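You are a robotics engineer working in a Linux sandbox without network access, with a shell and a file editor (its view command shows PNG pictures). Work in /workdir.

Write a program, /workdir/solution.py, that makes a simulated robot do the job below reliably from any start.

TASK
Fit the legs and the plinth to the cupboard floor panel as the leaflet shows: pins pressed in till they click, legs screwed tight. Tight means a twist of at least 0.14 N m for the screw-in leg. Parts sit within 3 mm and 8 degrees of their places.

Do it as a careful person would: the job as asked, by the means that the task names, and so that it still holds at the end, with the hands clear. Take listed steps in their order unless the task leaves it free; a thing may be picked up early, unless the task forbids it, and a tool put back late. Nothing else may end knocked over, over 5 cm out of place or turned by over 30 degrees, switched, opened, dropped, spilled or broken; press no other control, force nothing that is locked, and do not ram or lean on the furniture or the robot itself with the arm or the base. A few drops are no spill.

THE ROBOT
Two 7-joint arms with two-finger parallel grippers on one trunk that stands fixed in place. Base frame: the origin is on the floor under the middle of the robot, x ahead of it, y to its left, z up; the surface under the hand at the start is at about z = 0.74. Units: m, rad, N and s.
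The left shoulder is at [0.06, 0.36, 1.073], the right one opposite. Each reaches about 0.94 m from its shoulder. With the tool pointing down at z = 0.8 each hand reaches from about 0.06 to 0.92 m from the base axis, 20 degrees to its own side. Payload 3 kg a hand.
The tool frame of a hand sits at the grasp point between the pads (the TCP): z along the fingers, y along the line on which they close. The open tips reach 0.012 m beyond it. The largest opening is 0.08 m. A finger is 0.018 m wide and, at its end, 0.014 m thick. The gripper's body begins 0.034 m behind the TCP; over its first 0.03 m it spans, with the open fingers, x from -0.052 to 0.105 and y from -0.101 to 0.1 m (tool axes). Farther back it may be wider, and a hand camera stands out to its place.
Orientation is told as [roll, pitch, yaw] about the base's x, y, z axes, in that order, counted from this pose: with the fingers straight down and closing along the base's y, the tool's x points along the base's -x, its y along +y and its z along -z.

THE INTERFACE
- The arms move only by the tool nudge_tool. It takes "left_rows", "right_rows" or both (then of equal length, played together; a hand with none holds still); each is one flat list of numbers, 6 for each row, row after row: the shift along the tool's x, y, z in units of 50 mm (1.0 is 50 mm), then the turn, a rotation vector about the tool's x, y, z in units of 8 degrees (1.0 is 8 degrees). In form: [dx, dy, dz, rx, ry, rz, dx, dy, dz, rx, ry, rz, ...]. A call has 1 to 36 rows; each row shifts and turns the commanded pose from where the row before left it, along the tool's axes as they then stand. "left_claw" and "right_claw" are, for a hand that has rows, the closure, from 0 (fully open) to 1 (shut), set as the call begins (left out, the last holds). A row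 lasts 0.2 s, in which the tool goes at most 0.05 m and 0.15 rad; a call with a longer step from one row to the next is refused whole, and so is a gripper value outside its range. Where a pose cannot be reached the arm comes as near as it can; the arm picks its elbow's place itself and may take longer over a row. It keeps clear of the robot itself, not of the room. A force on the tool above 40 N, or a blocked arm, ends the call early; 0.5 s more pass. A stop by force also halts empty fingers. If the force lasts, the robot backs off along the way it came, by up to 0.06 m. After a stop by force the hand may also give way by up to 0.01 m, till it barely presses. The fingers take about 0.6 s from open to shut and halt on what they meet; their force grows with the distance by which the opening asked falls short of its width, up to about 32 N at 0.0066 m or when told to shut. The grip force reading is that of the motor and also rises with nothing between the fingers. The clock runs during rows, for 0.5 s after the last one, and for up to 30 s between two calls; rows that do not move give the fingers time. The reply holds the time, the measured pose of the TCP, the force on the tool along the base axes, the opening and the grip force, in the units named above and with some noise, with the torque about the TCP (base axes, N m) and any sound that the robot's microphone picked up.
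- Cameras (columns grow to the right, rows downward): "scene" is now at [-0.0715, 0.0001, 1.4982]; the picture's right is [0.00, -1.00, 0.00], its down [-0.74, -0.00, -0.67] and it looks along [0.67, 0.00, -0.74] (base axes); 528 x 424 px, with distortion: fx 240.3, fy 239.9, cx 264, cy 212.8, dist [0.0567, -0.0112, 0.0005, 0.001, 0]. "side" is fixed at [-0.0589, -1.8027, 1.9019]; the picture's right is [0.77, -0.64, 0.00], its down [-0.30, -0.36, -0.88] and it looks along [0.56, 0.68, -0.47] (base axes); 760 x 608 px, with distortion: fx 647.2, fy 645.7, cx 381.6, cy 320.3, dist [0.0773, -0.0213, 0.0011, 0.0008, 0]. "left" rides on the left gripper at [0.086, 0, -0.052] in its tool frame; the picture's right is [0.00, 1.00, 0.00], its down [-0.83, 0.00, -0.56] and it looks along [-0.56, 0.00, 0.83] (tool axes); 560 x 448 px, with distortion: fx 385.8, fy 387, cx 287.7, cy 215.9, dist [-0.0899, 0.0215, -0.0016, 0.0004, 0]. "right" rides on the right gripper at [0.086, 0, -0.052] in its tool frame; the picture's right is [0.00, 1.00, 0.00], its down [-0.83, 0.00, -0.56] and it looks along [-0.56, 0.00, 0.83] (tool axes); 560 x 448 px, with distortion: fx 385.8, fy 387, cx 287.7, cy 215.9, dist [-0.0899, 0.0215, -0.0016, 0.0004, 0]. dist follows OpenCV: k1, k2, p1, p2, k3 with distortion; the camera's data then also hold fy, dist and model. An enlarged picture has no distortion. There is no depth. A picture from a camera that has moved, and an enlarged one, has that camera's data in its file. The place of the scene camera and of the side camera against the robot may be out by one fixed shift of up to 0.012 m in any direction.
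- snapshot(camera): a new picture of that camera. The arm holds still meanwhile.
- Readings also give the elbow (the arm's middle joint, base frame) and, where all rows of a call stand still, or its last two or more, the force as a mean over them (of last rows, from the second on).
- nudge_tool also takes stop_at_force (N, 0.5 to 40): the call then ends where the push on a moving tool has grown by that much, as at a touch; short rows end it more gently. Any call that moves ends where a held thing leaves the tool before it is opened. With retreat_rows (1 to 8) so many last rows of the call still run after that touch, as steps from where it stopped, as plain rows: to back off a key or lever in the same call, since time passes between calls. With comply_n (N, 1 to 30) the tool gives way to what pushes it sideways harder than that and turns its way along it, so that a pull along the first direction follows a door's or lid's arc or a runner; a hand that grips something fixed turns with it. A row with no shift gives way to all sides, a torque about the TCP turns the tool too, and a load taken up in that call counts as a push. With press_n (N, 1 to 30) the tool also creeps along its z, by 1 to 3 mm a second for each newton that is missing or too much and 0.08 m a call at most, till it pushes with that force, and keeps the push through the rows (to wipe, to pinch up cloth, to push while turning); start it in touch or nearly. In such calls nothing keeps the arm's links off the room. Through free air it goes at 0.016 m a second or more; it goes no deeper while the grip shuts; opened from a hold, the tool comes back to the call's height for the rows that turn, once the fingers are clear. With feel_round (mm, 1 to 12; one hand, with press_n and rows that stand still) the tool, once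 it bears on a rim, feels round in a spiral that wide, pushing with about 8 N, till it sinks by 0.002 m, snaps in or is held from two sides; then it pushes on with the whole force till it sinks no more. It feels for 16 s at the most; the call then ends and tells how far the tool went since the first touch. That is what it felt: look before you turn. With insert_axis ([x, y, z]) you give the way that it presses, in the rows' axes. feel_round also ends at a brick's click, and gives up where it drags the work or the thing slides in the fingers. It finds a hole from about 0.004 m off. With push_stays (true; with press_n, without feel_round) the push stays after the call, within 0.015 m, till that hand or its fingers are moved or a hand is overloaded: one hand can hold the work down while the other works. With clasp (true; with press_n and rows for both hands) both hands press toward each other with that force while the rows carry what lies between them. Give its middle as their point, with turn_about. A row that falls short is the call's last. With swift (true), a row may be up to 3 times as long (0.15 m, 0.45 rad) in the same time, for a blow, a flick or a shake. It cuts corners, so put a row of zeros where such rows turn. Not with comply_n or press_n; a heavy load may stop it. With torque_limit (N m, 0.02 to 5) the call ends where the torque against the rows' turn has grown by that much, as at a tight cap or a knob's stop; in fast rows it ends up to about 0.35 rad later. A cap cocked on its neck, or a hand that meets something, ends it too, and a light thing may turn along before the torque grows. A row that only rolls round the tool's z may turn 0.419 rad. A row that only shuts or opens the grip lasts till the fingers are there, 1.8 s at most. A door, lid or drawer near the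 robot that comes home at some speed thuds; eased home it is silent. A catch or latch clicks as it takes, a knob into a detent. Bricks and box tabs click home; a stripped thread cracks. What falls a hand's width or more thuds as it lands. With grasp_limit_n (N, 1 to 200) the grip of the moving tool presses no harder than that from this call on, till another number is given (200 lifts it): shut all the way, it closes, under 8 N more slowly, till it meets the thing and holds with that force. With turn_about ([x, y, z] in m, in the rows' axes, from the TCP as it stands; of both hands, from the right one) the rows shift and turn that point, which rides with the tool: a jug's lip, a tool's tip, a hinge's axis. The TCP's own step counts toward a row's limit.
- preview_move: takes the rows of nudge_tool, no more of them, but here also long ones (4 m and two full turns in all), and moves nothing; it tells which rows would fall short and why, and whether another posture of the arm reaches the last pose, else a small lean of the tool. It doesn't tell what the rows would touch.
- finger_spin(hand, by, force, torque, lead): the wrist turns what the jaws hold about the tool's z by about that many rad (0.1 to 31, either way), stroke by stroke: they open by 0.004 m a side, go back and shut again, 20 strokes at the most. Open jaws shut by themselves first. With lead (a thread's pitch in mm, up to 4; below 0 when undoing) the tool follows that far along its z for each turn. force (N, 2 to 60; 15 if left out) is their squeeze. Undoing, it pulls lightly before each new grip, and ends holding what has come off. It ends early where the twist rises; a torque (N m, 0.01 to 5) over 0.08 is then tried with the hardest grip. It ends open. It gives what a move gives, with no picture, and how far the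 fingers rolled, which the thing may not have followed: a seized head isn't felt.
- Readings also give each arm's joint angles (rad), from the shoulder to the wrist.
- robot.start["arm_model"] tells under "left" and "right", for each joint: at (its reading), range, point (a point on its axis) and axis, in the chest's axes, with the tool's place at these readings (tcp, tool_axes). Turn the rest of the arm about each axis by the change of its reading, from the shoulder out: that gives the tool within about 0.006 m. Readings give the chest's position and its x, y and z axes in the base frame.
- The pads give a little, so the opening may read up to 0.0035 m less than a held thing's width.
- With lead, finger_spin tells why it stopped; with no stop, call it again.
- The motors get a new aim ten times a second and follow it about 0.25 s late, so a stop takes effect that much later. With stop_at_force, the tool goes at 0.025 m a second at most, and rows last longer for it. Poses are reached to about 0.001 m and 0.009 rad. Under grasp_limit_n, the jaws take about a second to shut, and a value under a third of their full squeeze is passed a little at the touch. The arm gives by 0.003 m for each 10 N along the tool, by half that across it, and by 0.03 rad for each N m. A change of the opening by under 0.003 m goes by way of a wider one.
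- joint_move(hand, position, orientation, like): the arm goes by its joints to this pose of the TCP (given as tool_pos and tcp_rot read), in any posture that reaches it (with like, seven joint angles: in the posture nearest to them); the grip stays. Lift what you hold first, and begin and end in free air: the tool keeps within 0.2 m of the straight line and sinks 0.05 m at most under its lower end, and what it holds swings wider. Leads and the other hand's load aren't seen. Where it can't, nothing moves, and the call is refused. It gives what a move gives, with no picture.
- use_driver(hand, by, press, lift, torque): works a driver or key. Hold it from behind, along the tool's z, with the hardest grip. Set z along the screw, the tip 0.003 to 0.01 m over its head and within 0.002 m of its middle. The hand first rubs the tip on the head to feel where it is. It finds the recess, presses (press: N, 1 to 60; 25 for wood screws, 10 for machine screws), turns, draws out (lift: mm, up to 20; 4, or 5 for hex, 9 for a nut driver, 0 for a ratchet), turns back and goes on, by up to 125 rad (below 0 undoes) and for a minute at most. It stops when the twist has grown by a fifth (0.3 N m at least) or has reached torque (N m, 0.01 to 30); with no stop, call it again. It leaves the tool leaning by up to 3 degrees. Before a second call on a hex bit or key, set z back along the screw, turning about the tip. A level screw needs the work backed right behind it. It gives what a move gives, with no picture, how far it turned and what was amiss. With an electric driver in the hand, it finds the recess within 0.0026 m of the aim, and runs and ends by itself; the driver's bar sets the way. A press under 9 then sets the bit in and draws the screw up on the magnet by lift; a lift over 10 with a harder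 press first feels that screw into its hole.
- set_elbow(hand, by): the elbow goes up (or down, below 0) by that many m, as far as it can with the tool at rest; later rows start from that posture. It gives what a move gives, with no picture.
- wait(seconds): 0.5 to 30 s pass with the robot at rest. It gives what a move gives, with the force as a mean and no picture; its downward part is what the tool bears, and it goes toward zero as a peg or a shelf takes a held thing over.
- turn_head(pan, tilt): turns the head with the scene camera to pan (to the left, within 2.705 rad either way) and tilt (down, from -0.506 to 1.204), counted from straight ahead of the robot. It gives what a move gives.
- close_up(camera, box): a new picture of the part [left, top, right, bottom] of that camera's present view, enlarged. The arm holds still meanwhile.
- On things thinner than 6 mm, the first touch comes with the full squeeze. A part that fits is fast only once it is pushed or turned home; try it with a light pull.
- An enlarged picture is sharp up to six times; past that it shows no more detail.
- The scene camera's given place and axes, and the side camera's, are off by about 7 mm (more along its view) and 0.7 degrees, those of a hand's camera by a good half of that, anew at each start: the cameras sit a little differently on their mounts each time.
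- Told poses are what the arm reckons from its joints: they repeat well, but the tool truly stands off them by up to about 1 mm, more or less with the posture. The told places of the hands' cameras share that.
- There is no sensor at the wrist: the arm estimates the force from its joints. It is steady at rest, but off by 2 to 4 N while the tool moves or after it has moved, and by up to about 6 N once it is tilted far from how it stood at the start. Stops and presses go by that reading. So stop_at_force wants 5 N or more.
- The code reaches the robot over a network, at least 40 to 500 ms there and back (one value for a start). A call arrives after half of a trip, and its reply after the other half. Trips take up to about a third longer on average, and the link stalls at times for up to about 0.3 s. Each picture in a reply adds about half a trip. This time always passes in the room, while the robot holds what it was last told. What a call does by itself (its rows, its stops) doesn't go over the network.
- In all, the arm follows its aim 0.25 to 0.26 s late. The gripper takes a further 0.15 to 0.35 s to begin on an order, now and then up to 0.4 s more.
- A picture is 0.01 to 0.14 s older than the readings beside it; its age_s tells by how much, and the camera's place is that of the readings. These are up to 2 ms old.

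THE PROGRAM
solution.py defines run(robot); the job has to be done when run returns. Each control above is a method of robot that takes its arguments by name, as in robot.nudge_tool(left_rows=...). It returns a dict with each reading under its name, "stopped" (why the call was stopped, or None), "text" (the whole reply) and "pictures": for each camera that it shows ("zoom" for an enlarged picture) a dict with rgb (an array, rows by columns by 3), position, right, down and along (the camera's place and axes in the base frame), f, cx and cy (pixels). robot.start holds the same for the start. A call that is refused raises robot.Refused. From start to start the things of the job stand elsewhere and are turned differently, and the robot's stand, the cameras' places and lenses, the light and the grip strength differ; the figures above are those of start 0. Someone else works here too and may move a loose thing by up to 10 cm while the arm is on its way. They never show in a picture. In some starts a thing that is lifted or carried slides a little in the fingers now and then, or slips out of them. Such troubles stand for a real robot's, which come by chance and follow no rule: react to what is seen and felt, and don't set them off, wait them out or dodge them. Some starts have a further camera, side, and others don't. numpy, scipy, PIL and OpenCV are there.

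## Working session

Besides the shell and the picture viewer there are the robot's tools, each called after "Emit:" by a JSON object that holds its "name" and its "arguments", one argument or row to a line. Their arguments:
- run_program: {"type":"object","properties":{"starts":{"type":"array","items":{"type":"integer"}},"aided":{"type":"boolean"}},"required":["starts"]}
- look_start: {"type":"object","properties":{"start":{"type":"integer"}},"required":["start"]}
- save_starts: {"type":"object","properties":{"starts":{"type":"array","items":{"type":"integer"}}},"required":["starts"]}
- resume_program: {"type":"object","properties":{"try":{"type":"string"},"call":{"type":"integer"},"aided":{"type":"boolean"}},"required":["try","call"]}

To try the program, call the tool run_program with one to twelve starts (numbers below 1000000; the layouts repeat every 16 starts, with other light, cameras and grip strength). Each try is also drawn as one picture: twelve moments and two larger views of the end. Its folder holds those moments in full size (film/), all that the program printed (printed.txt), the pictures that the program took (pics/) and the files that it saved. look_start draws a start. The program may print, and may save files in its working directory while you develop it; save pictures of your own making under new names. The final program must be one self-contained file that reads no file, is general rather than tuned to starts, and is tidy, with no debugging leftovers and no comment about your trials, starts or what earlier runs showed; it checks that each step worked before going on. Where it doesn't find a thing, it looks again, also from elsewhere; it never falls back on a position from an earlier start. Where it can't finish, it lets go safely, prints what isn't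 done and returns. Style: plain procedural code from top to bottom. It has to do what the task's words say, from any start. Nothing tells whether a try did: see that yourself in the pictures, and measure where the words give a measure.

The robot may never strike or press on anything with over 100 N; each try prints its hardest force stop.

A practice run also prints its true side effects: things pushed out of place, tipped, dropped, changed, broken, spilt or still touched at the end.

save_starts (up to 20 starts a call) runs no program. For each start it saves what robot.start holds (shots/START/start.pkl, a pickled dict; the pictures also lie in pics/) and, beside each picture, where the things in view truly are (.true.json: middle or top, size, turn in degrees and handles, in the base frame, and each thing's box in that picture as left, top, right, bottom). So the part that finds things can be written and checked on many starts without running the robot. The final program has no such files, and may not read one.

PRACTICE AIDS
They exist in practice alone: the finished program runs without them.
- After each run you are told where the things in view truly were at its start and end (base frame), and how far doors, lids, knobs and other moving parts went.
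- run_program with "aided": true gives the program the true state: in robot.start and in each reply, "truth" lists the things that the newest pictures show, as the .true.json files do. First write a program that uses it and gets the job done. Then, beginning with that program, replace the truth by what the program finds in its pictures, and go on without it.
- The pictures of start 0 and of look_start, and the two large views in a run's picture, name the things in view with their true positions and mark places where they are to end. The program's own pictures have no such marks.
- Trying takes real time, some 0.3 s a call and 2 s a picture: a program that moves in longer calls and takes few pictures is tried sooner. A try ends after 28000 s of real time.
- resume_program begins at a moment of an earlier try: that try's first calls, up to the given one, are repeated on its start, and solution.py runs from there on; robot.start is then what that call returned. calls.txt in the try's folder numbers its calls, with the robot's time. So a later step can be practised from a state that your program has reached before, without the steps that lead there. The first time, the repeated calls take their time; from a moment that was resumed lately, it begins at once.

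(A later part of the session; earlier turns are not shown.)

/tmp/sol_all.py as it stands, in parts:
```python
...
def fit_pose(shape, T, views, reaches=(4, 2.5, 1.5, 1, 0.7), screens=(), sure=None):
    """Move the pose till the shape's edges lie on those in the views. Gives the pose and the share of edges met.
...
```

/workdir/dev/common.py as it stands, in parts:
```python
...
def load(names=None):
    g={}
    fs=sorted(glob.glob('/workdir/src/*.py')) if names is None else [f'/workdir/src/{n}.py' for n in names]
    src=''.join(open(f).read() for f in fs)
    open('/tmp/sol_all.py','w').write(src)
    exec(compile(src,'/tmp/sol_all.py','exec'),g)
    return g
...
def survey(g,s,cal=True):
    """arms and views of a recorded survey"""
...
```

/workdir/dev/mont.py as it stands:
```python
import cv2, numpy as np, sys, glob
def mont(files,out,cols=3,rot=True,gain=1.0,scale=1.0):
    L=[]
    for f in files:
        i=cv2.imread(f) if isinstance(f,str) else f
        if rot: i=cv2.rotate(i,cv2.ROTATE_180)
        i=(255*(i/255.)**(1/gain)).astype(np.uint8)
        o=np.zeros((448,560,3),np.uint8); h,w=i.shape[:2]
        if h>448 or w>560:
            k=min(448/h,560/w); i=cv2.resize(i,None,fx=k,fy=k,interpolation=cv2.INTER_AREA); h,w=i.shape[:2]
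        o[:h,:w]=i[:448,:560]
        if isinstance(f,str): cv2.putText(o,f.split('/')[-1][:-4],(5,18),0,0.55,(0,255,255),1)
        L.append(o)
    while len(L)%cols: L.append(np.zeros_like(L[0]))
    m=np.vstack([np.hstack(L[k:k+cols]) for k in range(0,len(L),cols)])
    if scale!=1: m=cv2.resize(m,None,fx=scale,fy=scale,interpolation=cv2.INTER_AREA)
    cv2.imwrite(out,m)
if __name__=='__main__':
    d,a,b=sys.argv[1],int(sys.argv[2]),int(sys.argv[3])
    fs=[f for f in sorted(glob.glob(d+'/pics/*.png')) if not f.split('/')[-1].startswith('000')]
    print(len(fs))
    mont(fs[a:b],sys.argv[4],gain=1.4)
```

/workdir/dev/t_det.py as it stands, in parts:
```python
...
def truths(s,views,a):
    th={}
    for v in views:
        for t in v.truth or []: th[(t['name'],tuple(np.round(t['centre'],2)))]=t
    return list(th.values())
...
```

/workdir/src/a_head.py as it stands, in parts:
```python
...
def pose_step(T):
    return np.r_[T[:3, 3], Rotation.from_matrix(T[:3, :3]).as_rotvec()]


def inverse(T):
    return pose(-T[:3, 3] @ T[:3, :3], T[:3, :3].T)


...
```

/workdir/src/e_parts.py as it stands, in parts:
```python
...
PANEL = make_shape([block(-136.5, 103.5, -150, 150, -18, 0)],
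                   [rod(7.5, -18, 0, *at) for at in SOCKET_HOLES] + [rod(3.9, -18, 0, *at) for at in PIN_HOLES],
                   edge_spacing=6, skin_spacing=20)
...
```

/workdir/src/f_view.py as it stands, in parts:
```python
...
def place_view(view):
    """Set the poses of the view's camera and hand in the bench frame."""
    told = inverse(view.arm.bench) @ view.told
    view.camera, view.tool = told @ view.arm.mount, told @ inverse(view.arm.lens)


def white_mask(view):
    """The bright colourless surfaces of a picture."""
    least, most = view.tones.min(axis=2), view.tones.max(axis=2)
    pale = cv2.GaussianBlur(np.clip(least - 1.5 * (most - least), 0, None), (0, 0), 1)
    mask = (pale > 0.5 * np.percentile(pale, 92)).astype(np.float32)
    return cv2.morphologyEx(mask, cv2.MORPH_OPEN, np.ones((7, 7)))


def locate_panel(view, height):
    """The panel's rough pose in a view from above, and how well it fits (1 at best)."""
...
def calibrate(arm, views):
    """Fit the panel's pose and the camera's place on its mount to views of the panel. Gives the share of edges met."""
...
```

Emit:
{"name": "run_program", "arguments": {
  "starts": [24,25,26,27,28,29,30,31]
}}

```text
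start 24: the program ran to its end; ended at 127 s after 51 calls; force stops 0; side effects: none; picture: runs/012_start24/film.png
truly, at the start (base frame, m): leg socket middle [0.376, -0.042, 0.762], turned -10.0 degrees; leg socket middle [0.387, 0.097, 0.768], turned 64.0 degrees; leg socket middle [0.532, 0.235, 0.767], turned -93.0 degrees; leg socket middle [0.622, 0.117, 0.761], turned -77.0 degrees; grey ring clip middle [0.638, 0.235, 0.747], turned 21.0 degrees; grey ring clip middle [0.749, 0.219, 0.747], turned 176.0 degrees; short oak plinth middle [0.697, -0.07, 0.789], turned -90.0 degrees; orange locking pin middle [0.376, -0.154, 0.754], turned -81.0 degrees; orange locking pin middle [0.726, -0.29, 0.754], turned -32.0 degrees; orange locking pin middle [0.58, -0.23, 0.754], turned 170.0 degrees; orange locking pin middle [0.696, -0.438, 0.754], turned -65.0 degrees; screw-in leg middle [0.41, -0.288, 0.789], turned -90.0 degrees; screw-in leg middle [0.41, -0.375, 0.789], turned -90.0 degrees; screw-in leg middle [0.5, -0.288, 0.789], turned -90.0 degrees; screw-in leg middle [0.5, -0.375, 0.789], turned -90.0 degrees; peg carton middle [0.49, -0.5, 0.753], turned -95.0 degrees
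truly, at the end (base frame, m): leg socket middle [0.376, -0.042, 0.762], turned -10.0 degrees; leg socket middle [0.387, 0.097, 0.768], turned 64.0 degrees; leg socket middle [0.532, 0.235, 0.767], turned -93.0 degrees; leg socket middle [0.622, 0.117, 0.761], turned -77.0 degrees; grey ring clip middle [0.638, 0.235, 0.747], turned 21.0 degrees; grey ring clip middle [0.749, 0.219, 0.747], turned 176.0 degrees; short oak plinth middle [0.697, -0.07, 0.789], turned -90.0 degrees; orange locking pin middle [0.376, -0.154, 0.754], turned -81.0 degrees; orange locking pin middle [0.726, -0.29, 0.754], turned -32.0 degrees; orange locking pin middle [0.58, -0.23, 0.754], turned 170.0 degrees; orange locking pin middle [0.696, -0.438, 0.754], turned -65.0 degrees; screw-in leg middle [0.41, -0.288, 0.789], turned -90.0 degrees; screw-in leg middle [0.41, -0.375, 0.789], turned -90.0 degrees; screw-in leg middle [0.5, -0.288, 0.789], turned -90.0 degrees; screw-in leg middle [0.5, -0.375, 0.789], turned -90.0 degrees; peg carton middle [0.49, -0.5, 0.753], turned -95.0 degrees
took 90 0.69

start 25: the program ran to its end; ended at 142 s after 50 calls; force stops 0; side effects: none; picture: runs/012_start25/film.png
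truly, at the start (base frame, m): leg socket middle [0.525, 0.436, 0.767], turned -86.0 degrees; leg socket middle [0.525, 0.347, 0.767], turned -95.0 degrees; leg socket middle [0.633, 0.434, 0.767], turned -93.0 degrees; leg socket middle [0.755, 0.445, 0.762], turned 81.0 degrees; grey ring clip middle [0.761, 0.359, 0.747], turned 61.0 degrees; grey ring clip middle [0.862, 0.262, 0.747], turned 16.0 degrees; short oak plinth middle [0.797, 0.13, 0.789], turned -90.0 degrees; orange locking pin middle [0.463, 0.081, 0.754], turned -118.0 degrees; orange locking pin middle [0.68, -0.055, 0.754], turned -7.0 degrees; orange locking pin middle [0.808, -0.086, 0.754], turned 73.0 degrees; orange locking pin middle [0.445, -0.136, 0.754], turned 33.0 degrees; screw-in leg middle [0.51, -0.088, 0.789], turned -90.0 degrees; screw-in leg middle [0.755, -0.205, 0.784], turned 106.0 degrees; screw-in leg middle [0.551, -0.02, 0.776], turned 48.0 degrees; screw-in leg middle [0.491, -0.017, 0.784], turned -3.0 degrees; peg carton middle [0.59, -0.3, 0.753], turned -95.0 degrees
truly, at the end (base frame, m): leg socket middle [0.525, 0.436, 0.767], turned -86.0 degrees; leg socket middle [0.525, 0.347, 0.767], turned -95.0 degrees; leg socket middle [0.633, 0.434, 0.767], turned -93.0 degrees; leg socket middle [0.755, 0.445, 0.762], turned 81.0 degrees; grey ring clip middle [0.761, 0.359, 0.747], turned 61.0 degrees; grey ring clip middle [0.862, 0.262, 0.747], turned 16.0 degrees; short oak plinth middle [0.797, 0.13, 0.789], turned -90.0 degrees; orange locking pin middle [0.463, 0.081, 0.754], turned -118.0 degrees; orange locking pin middle [0.68, -0.055, 0.754], turned -7.0 degrees; orange locking pin middle [0.445, -0.136, 0.754], turned 33.0 degrees; screw-in leg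 middle [0.51, -0.088, 0.789], turned -90.0 degrees; screw-in leg middle [0.755, -0.205, 0.784], turned 106.0 degrees; screw-in leg middle [0.551, -0.02, 0.776], turned 48.0 degrees; screw-in leg middle [0.491, -0.017, 0.784], turned -3.0 degrees; peg carton middle [0.59, -0.3, 0.753], turned -95.0 degrees; oil bottle middle [0.67, -0.303, 0.753], turned -86.0 degrees
took 89 0.86

start 26: the program ran to its end; ended at 111 s after 50 calls; force stops 0; side effects: none; picture: runs/012_start26/film.png
truly, at the start (base frame, m): leg socket middle [0.469, 0.146, 0.767], turned -8.0 degrees; leg socket middle [0.467, -0.041, 0.762], turned -13.0 degrees; leg socket middle [0.633, 0.284, 0.767], turned -93.0 degrees; leg socket middle [0.578, 0.139, 0.769], turned 100.0 degrees; grey ring clip middle [0.767, 0.27, 0.747], turned 104.0 degrees; grey ring clip middle [0.798, 0.195, 0.747], turned 93.0 degrees; short oak plinth middle [0.797, -0.02, 0.789], turned -90.0 degrees; orange locking pin middle [0.619, -0.384, 0.754], turned -121.0 degrees; orange locking pin middle [0.746, -0.366, 0.754], turned 142.0 degrees; orange locking pin middle [0.825, -0.237, 0.754], turned -159.0 degrees; screw-in leg middle [0.511, -0.189, 0.784], turned -134.0 degrees; screw-in leg middle [0.674, -0.335, 0.784], turned -175.0 degrees; screw-in leg middle [0.6, -0.238, 0.789], turned -90.0 degrees; screw-in leg middle [0.697, -0.189, 0.784], turned 97.0 degrees; repair wax middle [0.51, -0.45, 0.751], turned -82.0 degrees; peg carton middle [0.59, -0.45, 0.753], turned -95.0 degrees
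truly, at the end (base frame, m): leg socket middle [0.469, 0.146, 0.767], turned -8.0 degrees; leg socket middle [0.467, -0.041, 0.762], turned -13.0 degrees; leg socket middle [0.633, 0.284, 0.767], turned -93.0 degrees; leg socket middle [0.578, 0.139, 0.769], turned 100.0 degrees; grey ring clip middle [0.767, 0.27, 0.747], turned 104.0 degrees; grey ring clip middle [0.798, 0.195, 0.747], turned 93.0 degrees; short oak plinth middle [0.797, -0.02, 0.789], turned -90.0 degrees; orange locking pin middle [0.619, -0.384, 0.754], turned -121.0 degrees; orange locking pin middle [0.746, -0.366, 0.754], turned 142.0 degrees; orange locking pin middle [0.825, -0.237, 0.754], turned -159.0 degrees; screw-in leg middle [0.511, -0.189, 0.784], turned -134.0 degrees; screw-in leg middle [0.674, -0.335, 0.784], turned -175.0 degrees; screw-in leg middle [0.6, -0.238, 0.789], turned -90.0 degrees; screw-in leg middle [0.697, -0.189, 0.784], turned 97.0 degrees; peg carton middle [0.59, -0.45, 0.753], turned -95.0 degrees; oil bottle middle [0.67, -0.453, 0.753], turned -86.0 degrees
took 77 0.9

start 27: the program ran to its end; ended at 143 s after 51 calls; force stops 0; side effects: none; picture: runs/012_start27/film.png
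truly, at the start (base frame, m): leg socket middle [0.475, 0.436, 0.767], turned -86.0 degrees; leg socket middle [0.712, 0.195, 0.767], turned 169.0 degrees; leg socket middle [0.583, 0.434, 0.767], turned -93.0 degrees; leg socket middle [0.583, 0.349, 0.767], turned -84.0 degrees; grey ring clip middle [0.796, 0.439, 0.747], turned -169.0 degrees; grey ring clip middle [0.7, 0.32, 0.747], turned 126.0 degrees; short oak plinth middle [0.777, 0.23, 0.789], turned 89.0 degrees; orange locking pin middle [0.418, -0.008, 0.754], turned -162.0 degrees; orange locking pin middle [0.744, -0.119, 0.754], turned 75.0 degrees; orange locking pin middle [0.418, 0.059, 0.754], turned -143.0 degrees; orange locking pin middle [0.719, 0.013, 0.754], turned 86.0 degrees; screw-in leg middle [0.46, -0.088, 0.789], turned -90.0 degrees; screw-in leg middle [0.46, -0.175, 0.789], turned -90.0 degrees; screw-in leg middle [0.675, -0.194, 0.784], turned -135.0 degrees; screw-in leg middle [0.55, -0.175, 0.789], turned -90.0 degrees; repair wax middle [0.46, -0.3, 0.751], turned -82.0 degrees
truly, at the end (base frame, m): leg socket middle [0.475, 0.436, 0.767], turned -86.0 degrees; leg socket middle [0.712, 0.195, 0.767], turned 169.0 degrees; leg socket middle [0.583, 0.434, 0.767], turned -93.0 degrees; leg socket middle [0.583, 0.349, 0.767], turned -84.0 degrees; grey ring clip middle [0.796, 0.439, 0.747], turned -169.0 degrees; grey ring clip middle [0.7, 0.32, 0.747], turned 126.0 degrees; short oak plinth middle [0.777, 0.23, 0.789], turned 89.0 degrees; orange locking pin middle [0.418, -0.008, 0.754], turned -162.0 degrees; orange locking pin middle [0.418, 0.059, 0.754], turned -143.0 degrees; screw-in leg middle [0.46, -0.088, 0.789], turned -90.0 degrees; screw-in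 leg middle [0.46, -0.175, 0.789], turned -90.0 degrees; screw-in leg middle [0.675, -0.194, 0.784], turned -135.0 degrees; screw-in leg middle [0.55, -0.175, 0.789], turned -90.0 degrees; peg carton middle [0.54, -0.3, 0.753], turned -95.0 degrees; repair wax middle [0.46, -0.3, 0.751], turned -82.0 degrees; oil bottle middle [0.62, -0.303, 0.753], turned -86.0 degrees
truly, parts that move: spares box right front ear turns from 90 (shut) to 0 (open) degrees: -0 at the start, -0 to -0 on the way, -0 at the end
took 97 0.91

start 28: the program ran to its end; ended at 134 s after 50 calls; force stops 0; side effects: none; picture: runs/012_start28/film.png
truly, at the start (base frame, m): leg socket middle [0.575, 0.336, 0.767], turned -86.0 degrees; leg socket middle [0.575, 0.247, 0.767], turned -95.0 degrees; leg socket middle [0.683, 0.334, 0.767], turned -93.0 degrees; leg socket middle [0.803, 0.331, 0.762], turned 98.0 degrees; grey ring clip middle [0.929, 0.232, 0.747], turned -118.0 degrees; grey ring clip middle [0.789, 0.257, 0.747], turned 87.0 degrees; short oak plinth middle [0.847, 0.03, 0.789], turned -90.0 degrees; orange locking pin middle [0.487, -0.123, 0.754], turned 114.0 degrees; orange locking pin middle [0.542, 0.034, 0.754], turned 24.0 degrees; orange locking pin middle [0.593, -0.144, 0.747], turned -12.0 degrees; orange locking pin middle [0.851, -0.231, 0.754], turned -41.0 degrees; screw-in leg middle [0.56, -0.188, 0.789], turned -90.0 degrees; screw-in leg middle [0.56, -0.275, 0.789], turned -90.0 degrees; screw-in leg middle [0.65, -0.188, 0.789], turned -90.0 degrees; screw-in leg middle [0.65, -0.275, 0.789], turned -90.0 degrees; repair wax middle [0.56, -0.4, 0.751], turned -82.0 degrees
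truly, at the end (base frame, m): leg socket middle [0.575, 0.336, 0.767], turned -86.0 degrees; leg socket middle [0.575, 0.247, 0.767], turned -95.0 degrees; leg socket middle [0.683, 0.334, 0.767], turned -93.0 degrees; leg socket middle [0.803, 0.331, 0.762], turned 98.0 degrees; grey ring clip middle [0.929, 0.232, 0.747], turned -118.0 degrees; grey ring clip middle [0.789, 0.257, 0.747], turned 87.0 degrees; short oak plinth middle [0.847, 0.03, 0.789], turned -90.0 degrees; orange locking pin middle [0.487, -0.123, 0.754], turned 114.0 degrees; orange locking pin middle [0.542, 0.034, 0.754], turned 24.0 degrees; orange locking pin middle [0.593, -0.144, 0.747], turned -12.0 degrees; orange locking pin middle [0.851, -0.231, 0.754], turned -41.0 degrees; screw-in leg middle [0.56, -0.188, 0.789], turned -90.0 degrees; screw-in leg middle [0.56, -0.275, 0.789], turned -90.0 degrees; screw-in leg middle [0.65, -0.188, 0.789], turned -90.0 degrees; screw-in leg middle [0.65, -0.275, 0.789], turned -90.0 degrees; peg carton middle [0.64, -0.4, 0.753], turned -95.0 degrees
took 89 0.85

start 29: the program ran to its end; ended at 121 s after 51 calls; force stops 0; side effects: none; picture: runs/012_start29/film.png
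truly, at the start (base frame, m): leg socket middle [0.4, 0.254, 0.761], turned 179.0 degrees; leg socket middle [0.446, 0.092, 0.765], turned -48.0 degrees; leg socket middle [0.699, 0.204, 0.762], turned -48.0 degrees; leg socket middle [0.648, 0.027, 0.769], turned 147.0 degrees; grey ring clip middle [0.846, 0.031, 0.747], turned -164.0 degrees; grey ring clip middle [0.831, 0.171, 0.747], turned 7.0 degrees; short oak plinth middle [0.747, -0.07, 0.789], turned -90.0 degrees; orange locking pin middle [0.711, -0.076, 0.747], turned -80.0 degrees; orange locking pin middle [0.403, -0.225, 0.754], turned -90.0 degrees; orange locking pin middle [0.66, -0.232, 0.754], turned -68.0 degrees; screw-in leg middle [0.424, -0.165, 0.784], turned -30.0 degrees; screw-in leg middle [0.46, -0.375, 0.789], turned -90.0 degrees; screw-in leg middle [0.537, -0.242, 0.784], turned 45.0 degrees; screw-in leg middle [0.692, -0.394, 0.784], turned 156.0 degrees; peg carton middle [0.54, -0.5, 0.753], turned -95.0 degrees; oil bottle middle [0.62, -0.503, 0.753], turned -86.0 degrees
truly, at the end (base frame, m): leg socket middle [0.4, 0.254, 0.761], turned 179.0 degrees; leg socket middle [0.446, 0.092, 0.765], turned -48.0 degrees; leg socket middle [0.699, 0.204, 0.762], turned -48.0 degrees; leg socket middle [0.648, 0.027, 0.769], turned 147.0 degrees; grey ring clip middle [0.846, 0.031, 0.747], turned -164.0 degrees; grey ring clip middle [0.831, 0.171, 0.747], turned 7.0 degrees; short oak plinth middle [0.747, -0.07, 0.789], turned -90.0 degrees; orange locking pin middle [0.711, -0.076, 0.747], turned -80.0 degrees; orange locking pin middle [0.403, -0.225, 0.754], turned -90.0 degrees; screw-in leg middle [0.424, -0.165, 0.784], turned -30.0 degrees; screw-in leg middle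 [0.46, -0.375, 0.789], turned -90.0 degrees; screw-in leg middle [0.537, -0.242, 0.784], turned 45.0 degrees; screw-in leg middle [0.692, -0.394, 0.784], turned 156.0 degrees; peg carton middle [0.54, -0.5, 0.753], turned -95.0 degrees; oil bottle middle [0.62, -0.503, 0.753], turned -86.0 degrees; repair wax middle [0.46, -0.5, 0.751], turned -82.0 degrees
took 85 0.42

start 30: the program ran to its end; ended at 117 s after 50 calls; force stops 0; side effects: none; picture: runs/012_start30/film.png
truly, at the start (base frame, m): leg socket middle [0.474, 0.336, 0.767], turned -86.0 degrees; leg socket middle [0.802, 0.35, 0.762], turned -89.0 degrees; leg socket middle [0.43, 0.049, 0.762], turned 93.0 degrees; leg socket middle [0.65, 0.23, 0.765], turned 68.0 degrees; grey ring clip middle [0.686, 0.333, 0.747], turned -101.0 degrees; grey ring clip middle [0.784, 0.258, 0.747], turned 42.0 degrees; short oak plinth middle [0.747, 0.03, 0.789], turned -90.0 degrees; orange locking pin middle [0.521, -0.134, 0.754], turned 176.0 degrees; orange locking pin middle [0.441, -0.06, 0.754], turned 117.0 degrees; orange locking pin middle [0.775, -0.215, 0.754], turned 156.0 degrees; orange locking pin middle [0.801, -0.051, 0.754], turned 171.0 degrees; screw-in leg middle [0.453, -0.141, 0.784], turned -111.0 degrees; screw-in leg middle [0.46, -0.275, 0.789], turned -90.0 degrees; screw-in leg middle [0.55, -0.188, 0.789], turned -90.0 degrees; screw-in leg middle [0.682, -0.31, 0.784], turned 2.0 degrees; oil bottle middle [0.621, -0.403, 0.753], turned -86.0 degrees
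truly, at the end (base frame, m): leg socket middle [0.474, 0.336, 0.767], turned -86.0 degrees; leg socket middle [0.802, 0.35, 0.762], turned -89.0 degrees; leg socket middle [0.43, 0.049, 0.762], turned 93.0 degrees; leg socket middle [0.65, 0.23, 0.765], turned 68.0 degrees; grey ring clip middle [0.686, 0.333, 0.747], turned -101.0 degrees; grey ring clip middle [0.784, 0.258, 0.747], turned 42.0 degrees; short oak plinth middle [0.747, 0.03, 0.789], turned -90.0 degrees; orange locking pin middle [0.521, -0.134, 0.754], turned 176.0 degrees; orange locking pin middle [0.441, -0.06, 0.754], turned 117.0 degrees; orange locking pin middle [0.775, -0.215, 0.754], turned 156.0 degrees; orange locking pin middle [0.801, -0.051, 0.754], turned 171.0 degrees; screw-in leg middle [0.453, -0.141, 0.784], turned -111.0 degrees; screw-in leg middle [0.46, -0.275, 0.789], turned -90.0 degrees; screw-in leg middle [0.55, -0.188, 0.789], turned -90.0 degrees; screw-in leg middle [0.682, -0.31, 0.784], turned 2.0 degrees; peg carton middle [0.54, -0.4, 0.753], turned -95.0 degrees
took 78 0.88

start 31: the program ran to its end; ended at 117 s after 50 calls; force stops 0; side effects: none; picture: runs/012_start31/film.png
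truly, at the start (base frame, m): leg socket middle [0.475, 0.286, 0.767], turned -86.0 degrees; leg socket middle [0.464, 0.16, 0.768], turned -51.0 degrees; leg socket middle [0.668, 0.307, 0.762], turned -20.0 degrees; leg socket middle [0.582, 0.199, 0.767], turned -84.0 degrees; grey ring clip middle [0.776, 0.267, 0.747], turned -179.0 degrees; grey ring clip middle [0.683, 0.197, 0.747], turned 45.0 degrees; short oak plinth middle [0.747, -0.02, 0.789], turned -90.0 degrees; orange locking pin middle [0.711, -0.112, 0.747], turned 101.0 degrees; orange locking pin middle [0.74, -0.301, 0.754], turned -53.0 degrees; orange locking pin middle [0.51, -0.179, 0.754], turned 83.0 degrees; orange locking pin middle [0.419, -0.175, 0.754], turned -61.0 degrees; screw-in leg middle [0.613, -0.192, 0.784], turned 63.0 degrees; screw-in leg middle [0.438, -0.052, 0.784], turned 33.0 degrees; screw-in leg middle [0.471, -0.377, 0.784], turned 2.0 degrees; screw-in leg middle [0.55, -0.325, 0.789], turned -90.0 degrees; peg carton middle [0.54, -0.45, 0.753], turned -95.0 degrees
truly, at the end (base frame, m): leg socket middle [0.475, 0.286, 0.767], turned -86.0 degrees; leg socket middle [0.464, 0.16, 0.768], turned -51.0 degrees; leg socket middle [0.668, 0.307, 0.762], turned -20.0 degrees; leg socket middle [0.582, 0.199, 0.767], turned -84.0 degrees; grey ring clip middle [0.776, 0.267, 0.747], turned -179.0 degrees; grey ring clip middle [0.683, 0.197, 0.747], turned 45.0 degrees; short oak plinth middle [0.747, -0.02, 0.789], turned -90.0 degrees; orange locking pin middle [0.711, -0.112, 0.747], turned 101.0 degrees; orange locking pin middle [0.74, -0.301, 0.754], turned -53.0 degrees; orange locking pin middle [0.51, -0.179, 0.754], turned 83.0 degrees; orange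 locking pin middle [0.419, -0.175, 0.754], turned -61.0 degrees; screw-in leg middle [0.613, -0.192, 0.784], turned 63.0 degrees; screw-in leg middle [0.438, -0.052, 0.784], turned 33.0 degrees; screw-in leg middle [0.471, -0.377, 0.784], turned 2.0 degrees; screw-in leg middle [0.55, -0.325, 0.789], turned -90.0 degrees; peg carton middle [0.54, -0.45, 0.753], turned -95.0 degrees
took 81 0.94
```

```bash
cd /workdir/dev; cat >> common.py <<'E'
def survey2(g,s,cal=True):
    d=pickle.load(open(glob.glob(f'/workdir/runs/01[12]_start{s}/survey.pkl')[0],'rb'))
    arms={h:g['make_arm'](g['Record'](start=d['start']),h) for h in ('left','right')}
    if cal:
        c=pickle.load(open('/workdir/dev/cals2.pkl','rb'))[s]
        for h in arms:
            for k,v in c[h].items(): setattr(arms[h],k,v)
    views=[]
    for e in d['log']:
        v=g['make_view'](arms[e['hand']],e['pic']);v.tag=e['tag'];views.append(v)
    return arms,views
def layout_truth(s):
    s%=16;th={}
    L=[]
    for f in glob.glob(f'/workdir/shots/{s}/pics/*.true.json'):
        d=json.load(open(f));L+=d if isinstance(d,list) else d.get('things',d)
    for f in glob.glob(f'/workdir/runs/00[89]_start{s}/survey.pkl'):
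        for e in pickle.load(open(f,'rb'))['log']: L+=e['truth'] or []
    out=[]
    for t in L:
        if all(np.linalg.norm(np.array(t['centre'])-o['centre'])>0.01 for o in out): out.append(t)
    return out
E
cat > t_cal2.py <<'E'
from common import *
g=load();globals().update(g)
out={};ims=[]
for s in range(16,32):
    arms,views=survey2(g,s,False);out[s]={}
    for h,a in arms.items():
        t0=time.time()
        vs=[v for v in views if v.arm is a]
        T,q=locate_panel(vs[0],0.758)
        if q<0.72: ims+=[vs[0].rgb[...,::-1].copy(),np.dstack([white_mask(vs[0])*255]*3).astype(np.uint8)]
        a.bench=T
        for v in vs: place_view(v)
        q2=calibrate(a,vs)
        res=[]
        for v in vs: place_view(v)
        for v in vs[:6]:
            F,q3=fit_pose(PANEL,np.eye(4),[v],reaches=(1.5,1.5));res.append(np.linalg.norm(F[:2,3])*1000)
        print(s,h[0],'%.2f %.2f'%(q,q2),np.round(pose_step(inverse(T)@a.bench)[[0,1,5]]*1000),np.round(pose_step(a.bench)*1000,1),np.round(max(res),1))
        out[s][h]=dict(bench=a.bench,mount=a.mount,white=a.white)
pickle.dump(out,open('/workdir/dev/cals2.pkl','wb'))
pickle.dump({s:layout_truth(s) for s in range(16)},open('/workdir/dev/truths.pkl','wb'))
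mont(ims,'/workdir/v/a.png',cols=4,rot=False,scale=0.6)
E
export OMP_NUM_THREADS=1 OPENBLAS_NUM_THREADS=1; python t_cal2.py
```

```text
16 l 0.90 0.92 [-4.  1. -0.] [591.8  29.4 759.6  -1.3  -2.5  -0.1] 0.4
16 r 0.91 0.94 [-3. -1. -0.] [592.4  30.5 758.1   0.2  -2.   -0.2] 0.5
17 l 0.91 0.89 [3. 1. 0.] [640.1 -19.8 758.5   0.6   2.1   0.3] 0.4
17 r 0.84 0.89 [ 1.  1. -0.] [641.5 -19.5 758.2  -0.2   0.3  -0.2] 0.4
18 l 0.82 0.91 [ 7. -3. 35.] [591.5  30.1 759.2  -0.    0.5   0.4] 0.3
18 r 0.82 0.93 [ 1. -1. 35.] [590.8  30.4 758.3   0.5   0.6  -0.1] 0.2
19 l 0.79 0.95 [ 4. -1. 36.] [642.1 -19.6 759.3   0.    0.    0.7] 0.3
19 r 0.92 0.94 [-4. -4. -2.] [641.9 -20.9 758.    1.1  -0.4  -2. ] 0.5
20 l 0.76 0.67 [ 4. -4. -1.] [591.2 -70.4 758.9  -1.    0.   -0.5] 0.3
20 r 0.92 0.93 [-1. -4. -1.] [591.1 -69.6 758.5   0.9   0.2  -0.7] 0.3
21 l 0.87 0.91 [-4.  0.  0.] [641.9  29.2 759.5  -1.5  -1.3   0.3] 0.3
21 r 0.75 0.89 [ 0. -4. 36.] [640.7  30.6 758.3   0.5  -0.3   1.2] 0.4
22 l 0.85 0.84 [ 4. -2.  0.] [591.7 130.1 758.6  -0.7   1.6   0.3] 0.3
22 r 0.86 0.84 [ 6.  2. -0.] [590.9 129.6 757.8   0.3   0.7  -0.4] 0.3
23 l 0.85 0.87 [ 2.  1. -1.] [591.2 -20.1 759.   -0.3  -0.2  -1.2] 0.3
23 r 0.90 0.86 [ 4. -2. -0.] [591.1 -20.1 757.9   0.6   1.5  -0.2] 0.4
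24 l 0.69 0.95 [ 0. -8.  0.] [542.  -69.3 758.7  -0.3  -0.9   0.5] 0.2
24 r 0.96 0.91 [ 2. -3.  1.] [541.3 -70.1 757.6   1.2   0.7   0.5] 0.4
25 l 0.86 0.91 [-1.  0. -2.] [641.4 128.6 756.7  -4.9  -0.1  -1.8] 0.4
25 r 0.86 0.75 [-5. -2. -0.] [641.6 130.2 758.2   0.3  -1.3  -0.2] 0.4
26 l 0.90 0.93 [0. 2. 1.] [641.  -19.7 759.1   0.7   2.8   1.2] 0.5
26 r 0.93 0.89 [-4. -3. -1.] [640.1 -19.5 758.2   0.1   2.5  -0.7] 0.4
27 l 0.91 0.88 [ 1.  1. -0.] [591.2 130.2 758.6   0.2   1.7  -0.2] 0.3
27 r 0.86 0.94 [-4.  2. -1.] [591.1 129.  757.7  -0.6   1.7  -1.3] 0.3
28 l 0.85 0.82 [ 0. -4.  1.] [692.2  30.7 759.   -0.4  -0.3   0.6] 0.4
28 r 0.88 0.96 [1. 2. 1.] [691.5  29.5 758.2   0.   -1.5   0.9] 0.3
29 l 0.42 0.83 [ 3. -1.  1.] [592.3 -68.8 759.2   0.7  -1.1   1.4] 0.4
29 r 0.73 0.80 [ 2. -2.  2.] [591.3 -69.3 758.2   1.7   1.    2. ] 0.9
30 l 0.88 0.89 [-0. -4. -1.] [591.8  30.  759.8  -1.3  -2.   -0.9] 0.5
30 r 0.94 0.91 [ 0.  1. -1.] [592.5  29.6 757.4   1.3  -0.5  -0.9] 0.4
31 l 0.94 0.94 [-5.  1.  0.] [591.3 -20.1 758.7  -0.3  -1.5   0.1] 0.2
31 r 0.90 0.90 [-2.  0. -0.] [592.3 -20.  758.5   0.   -1.5  -0.3] 0.3
```

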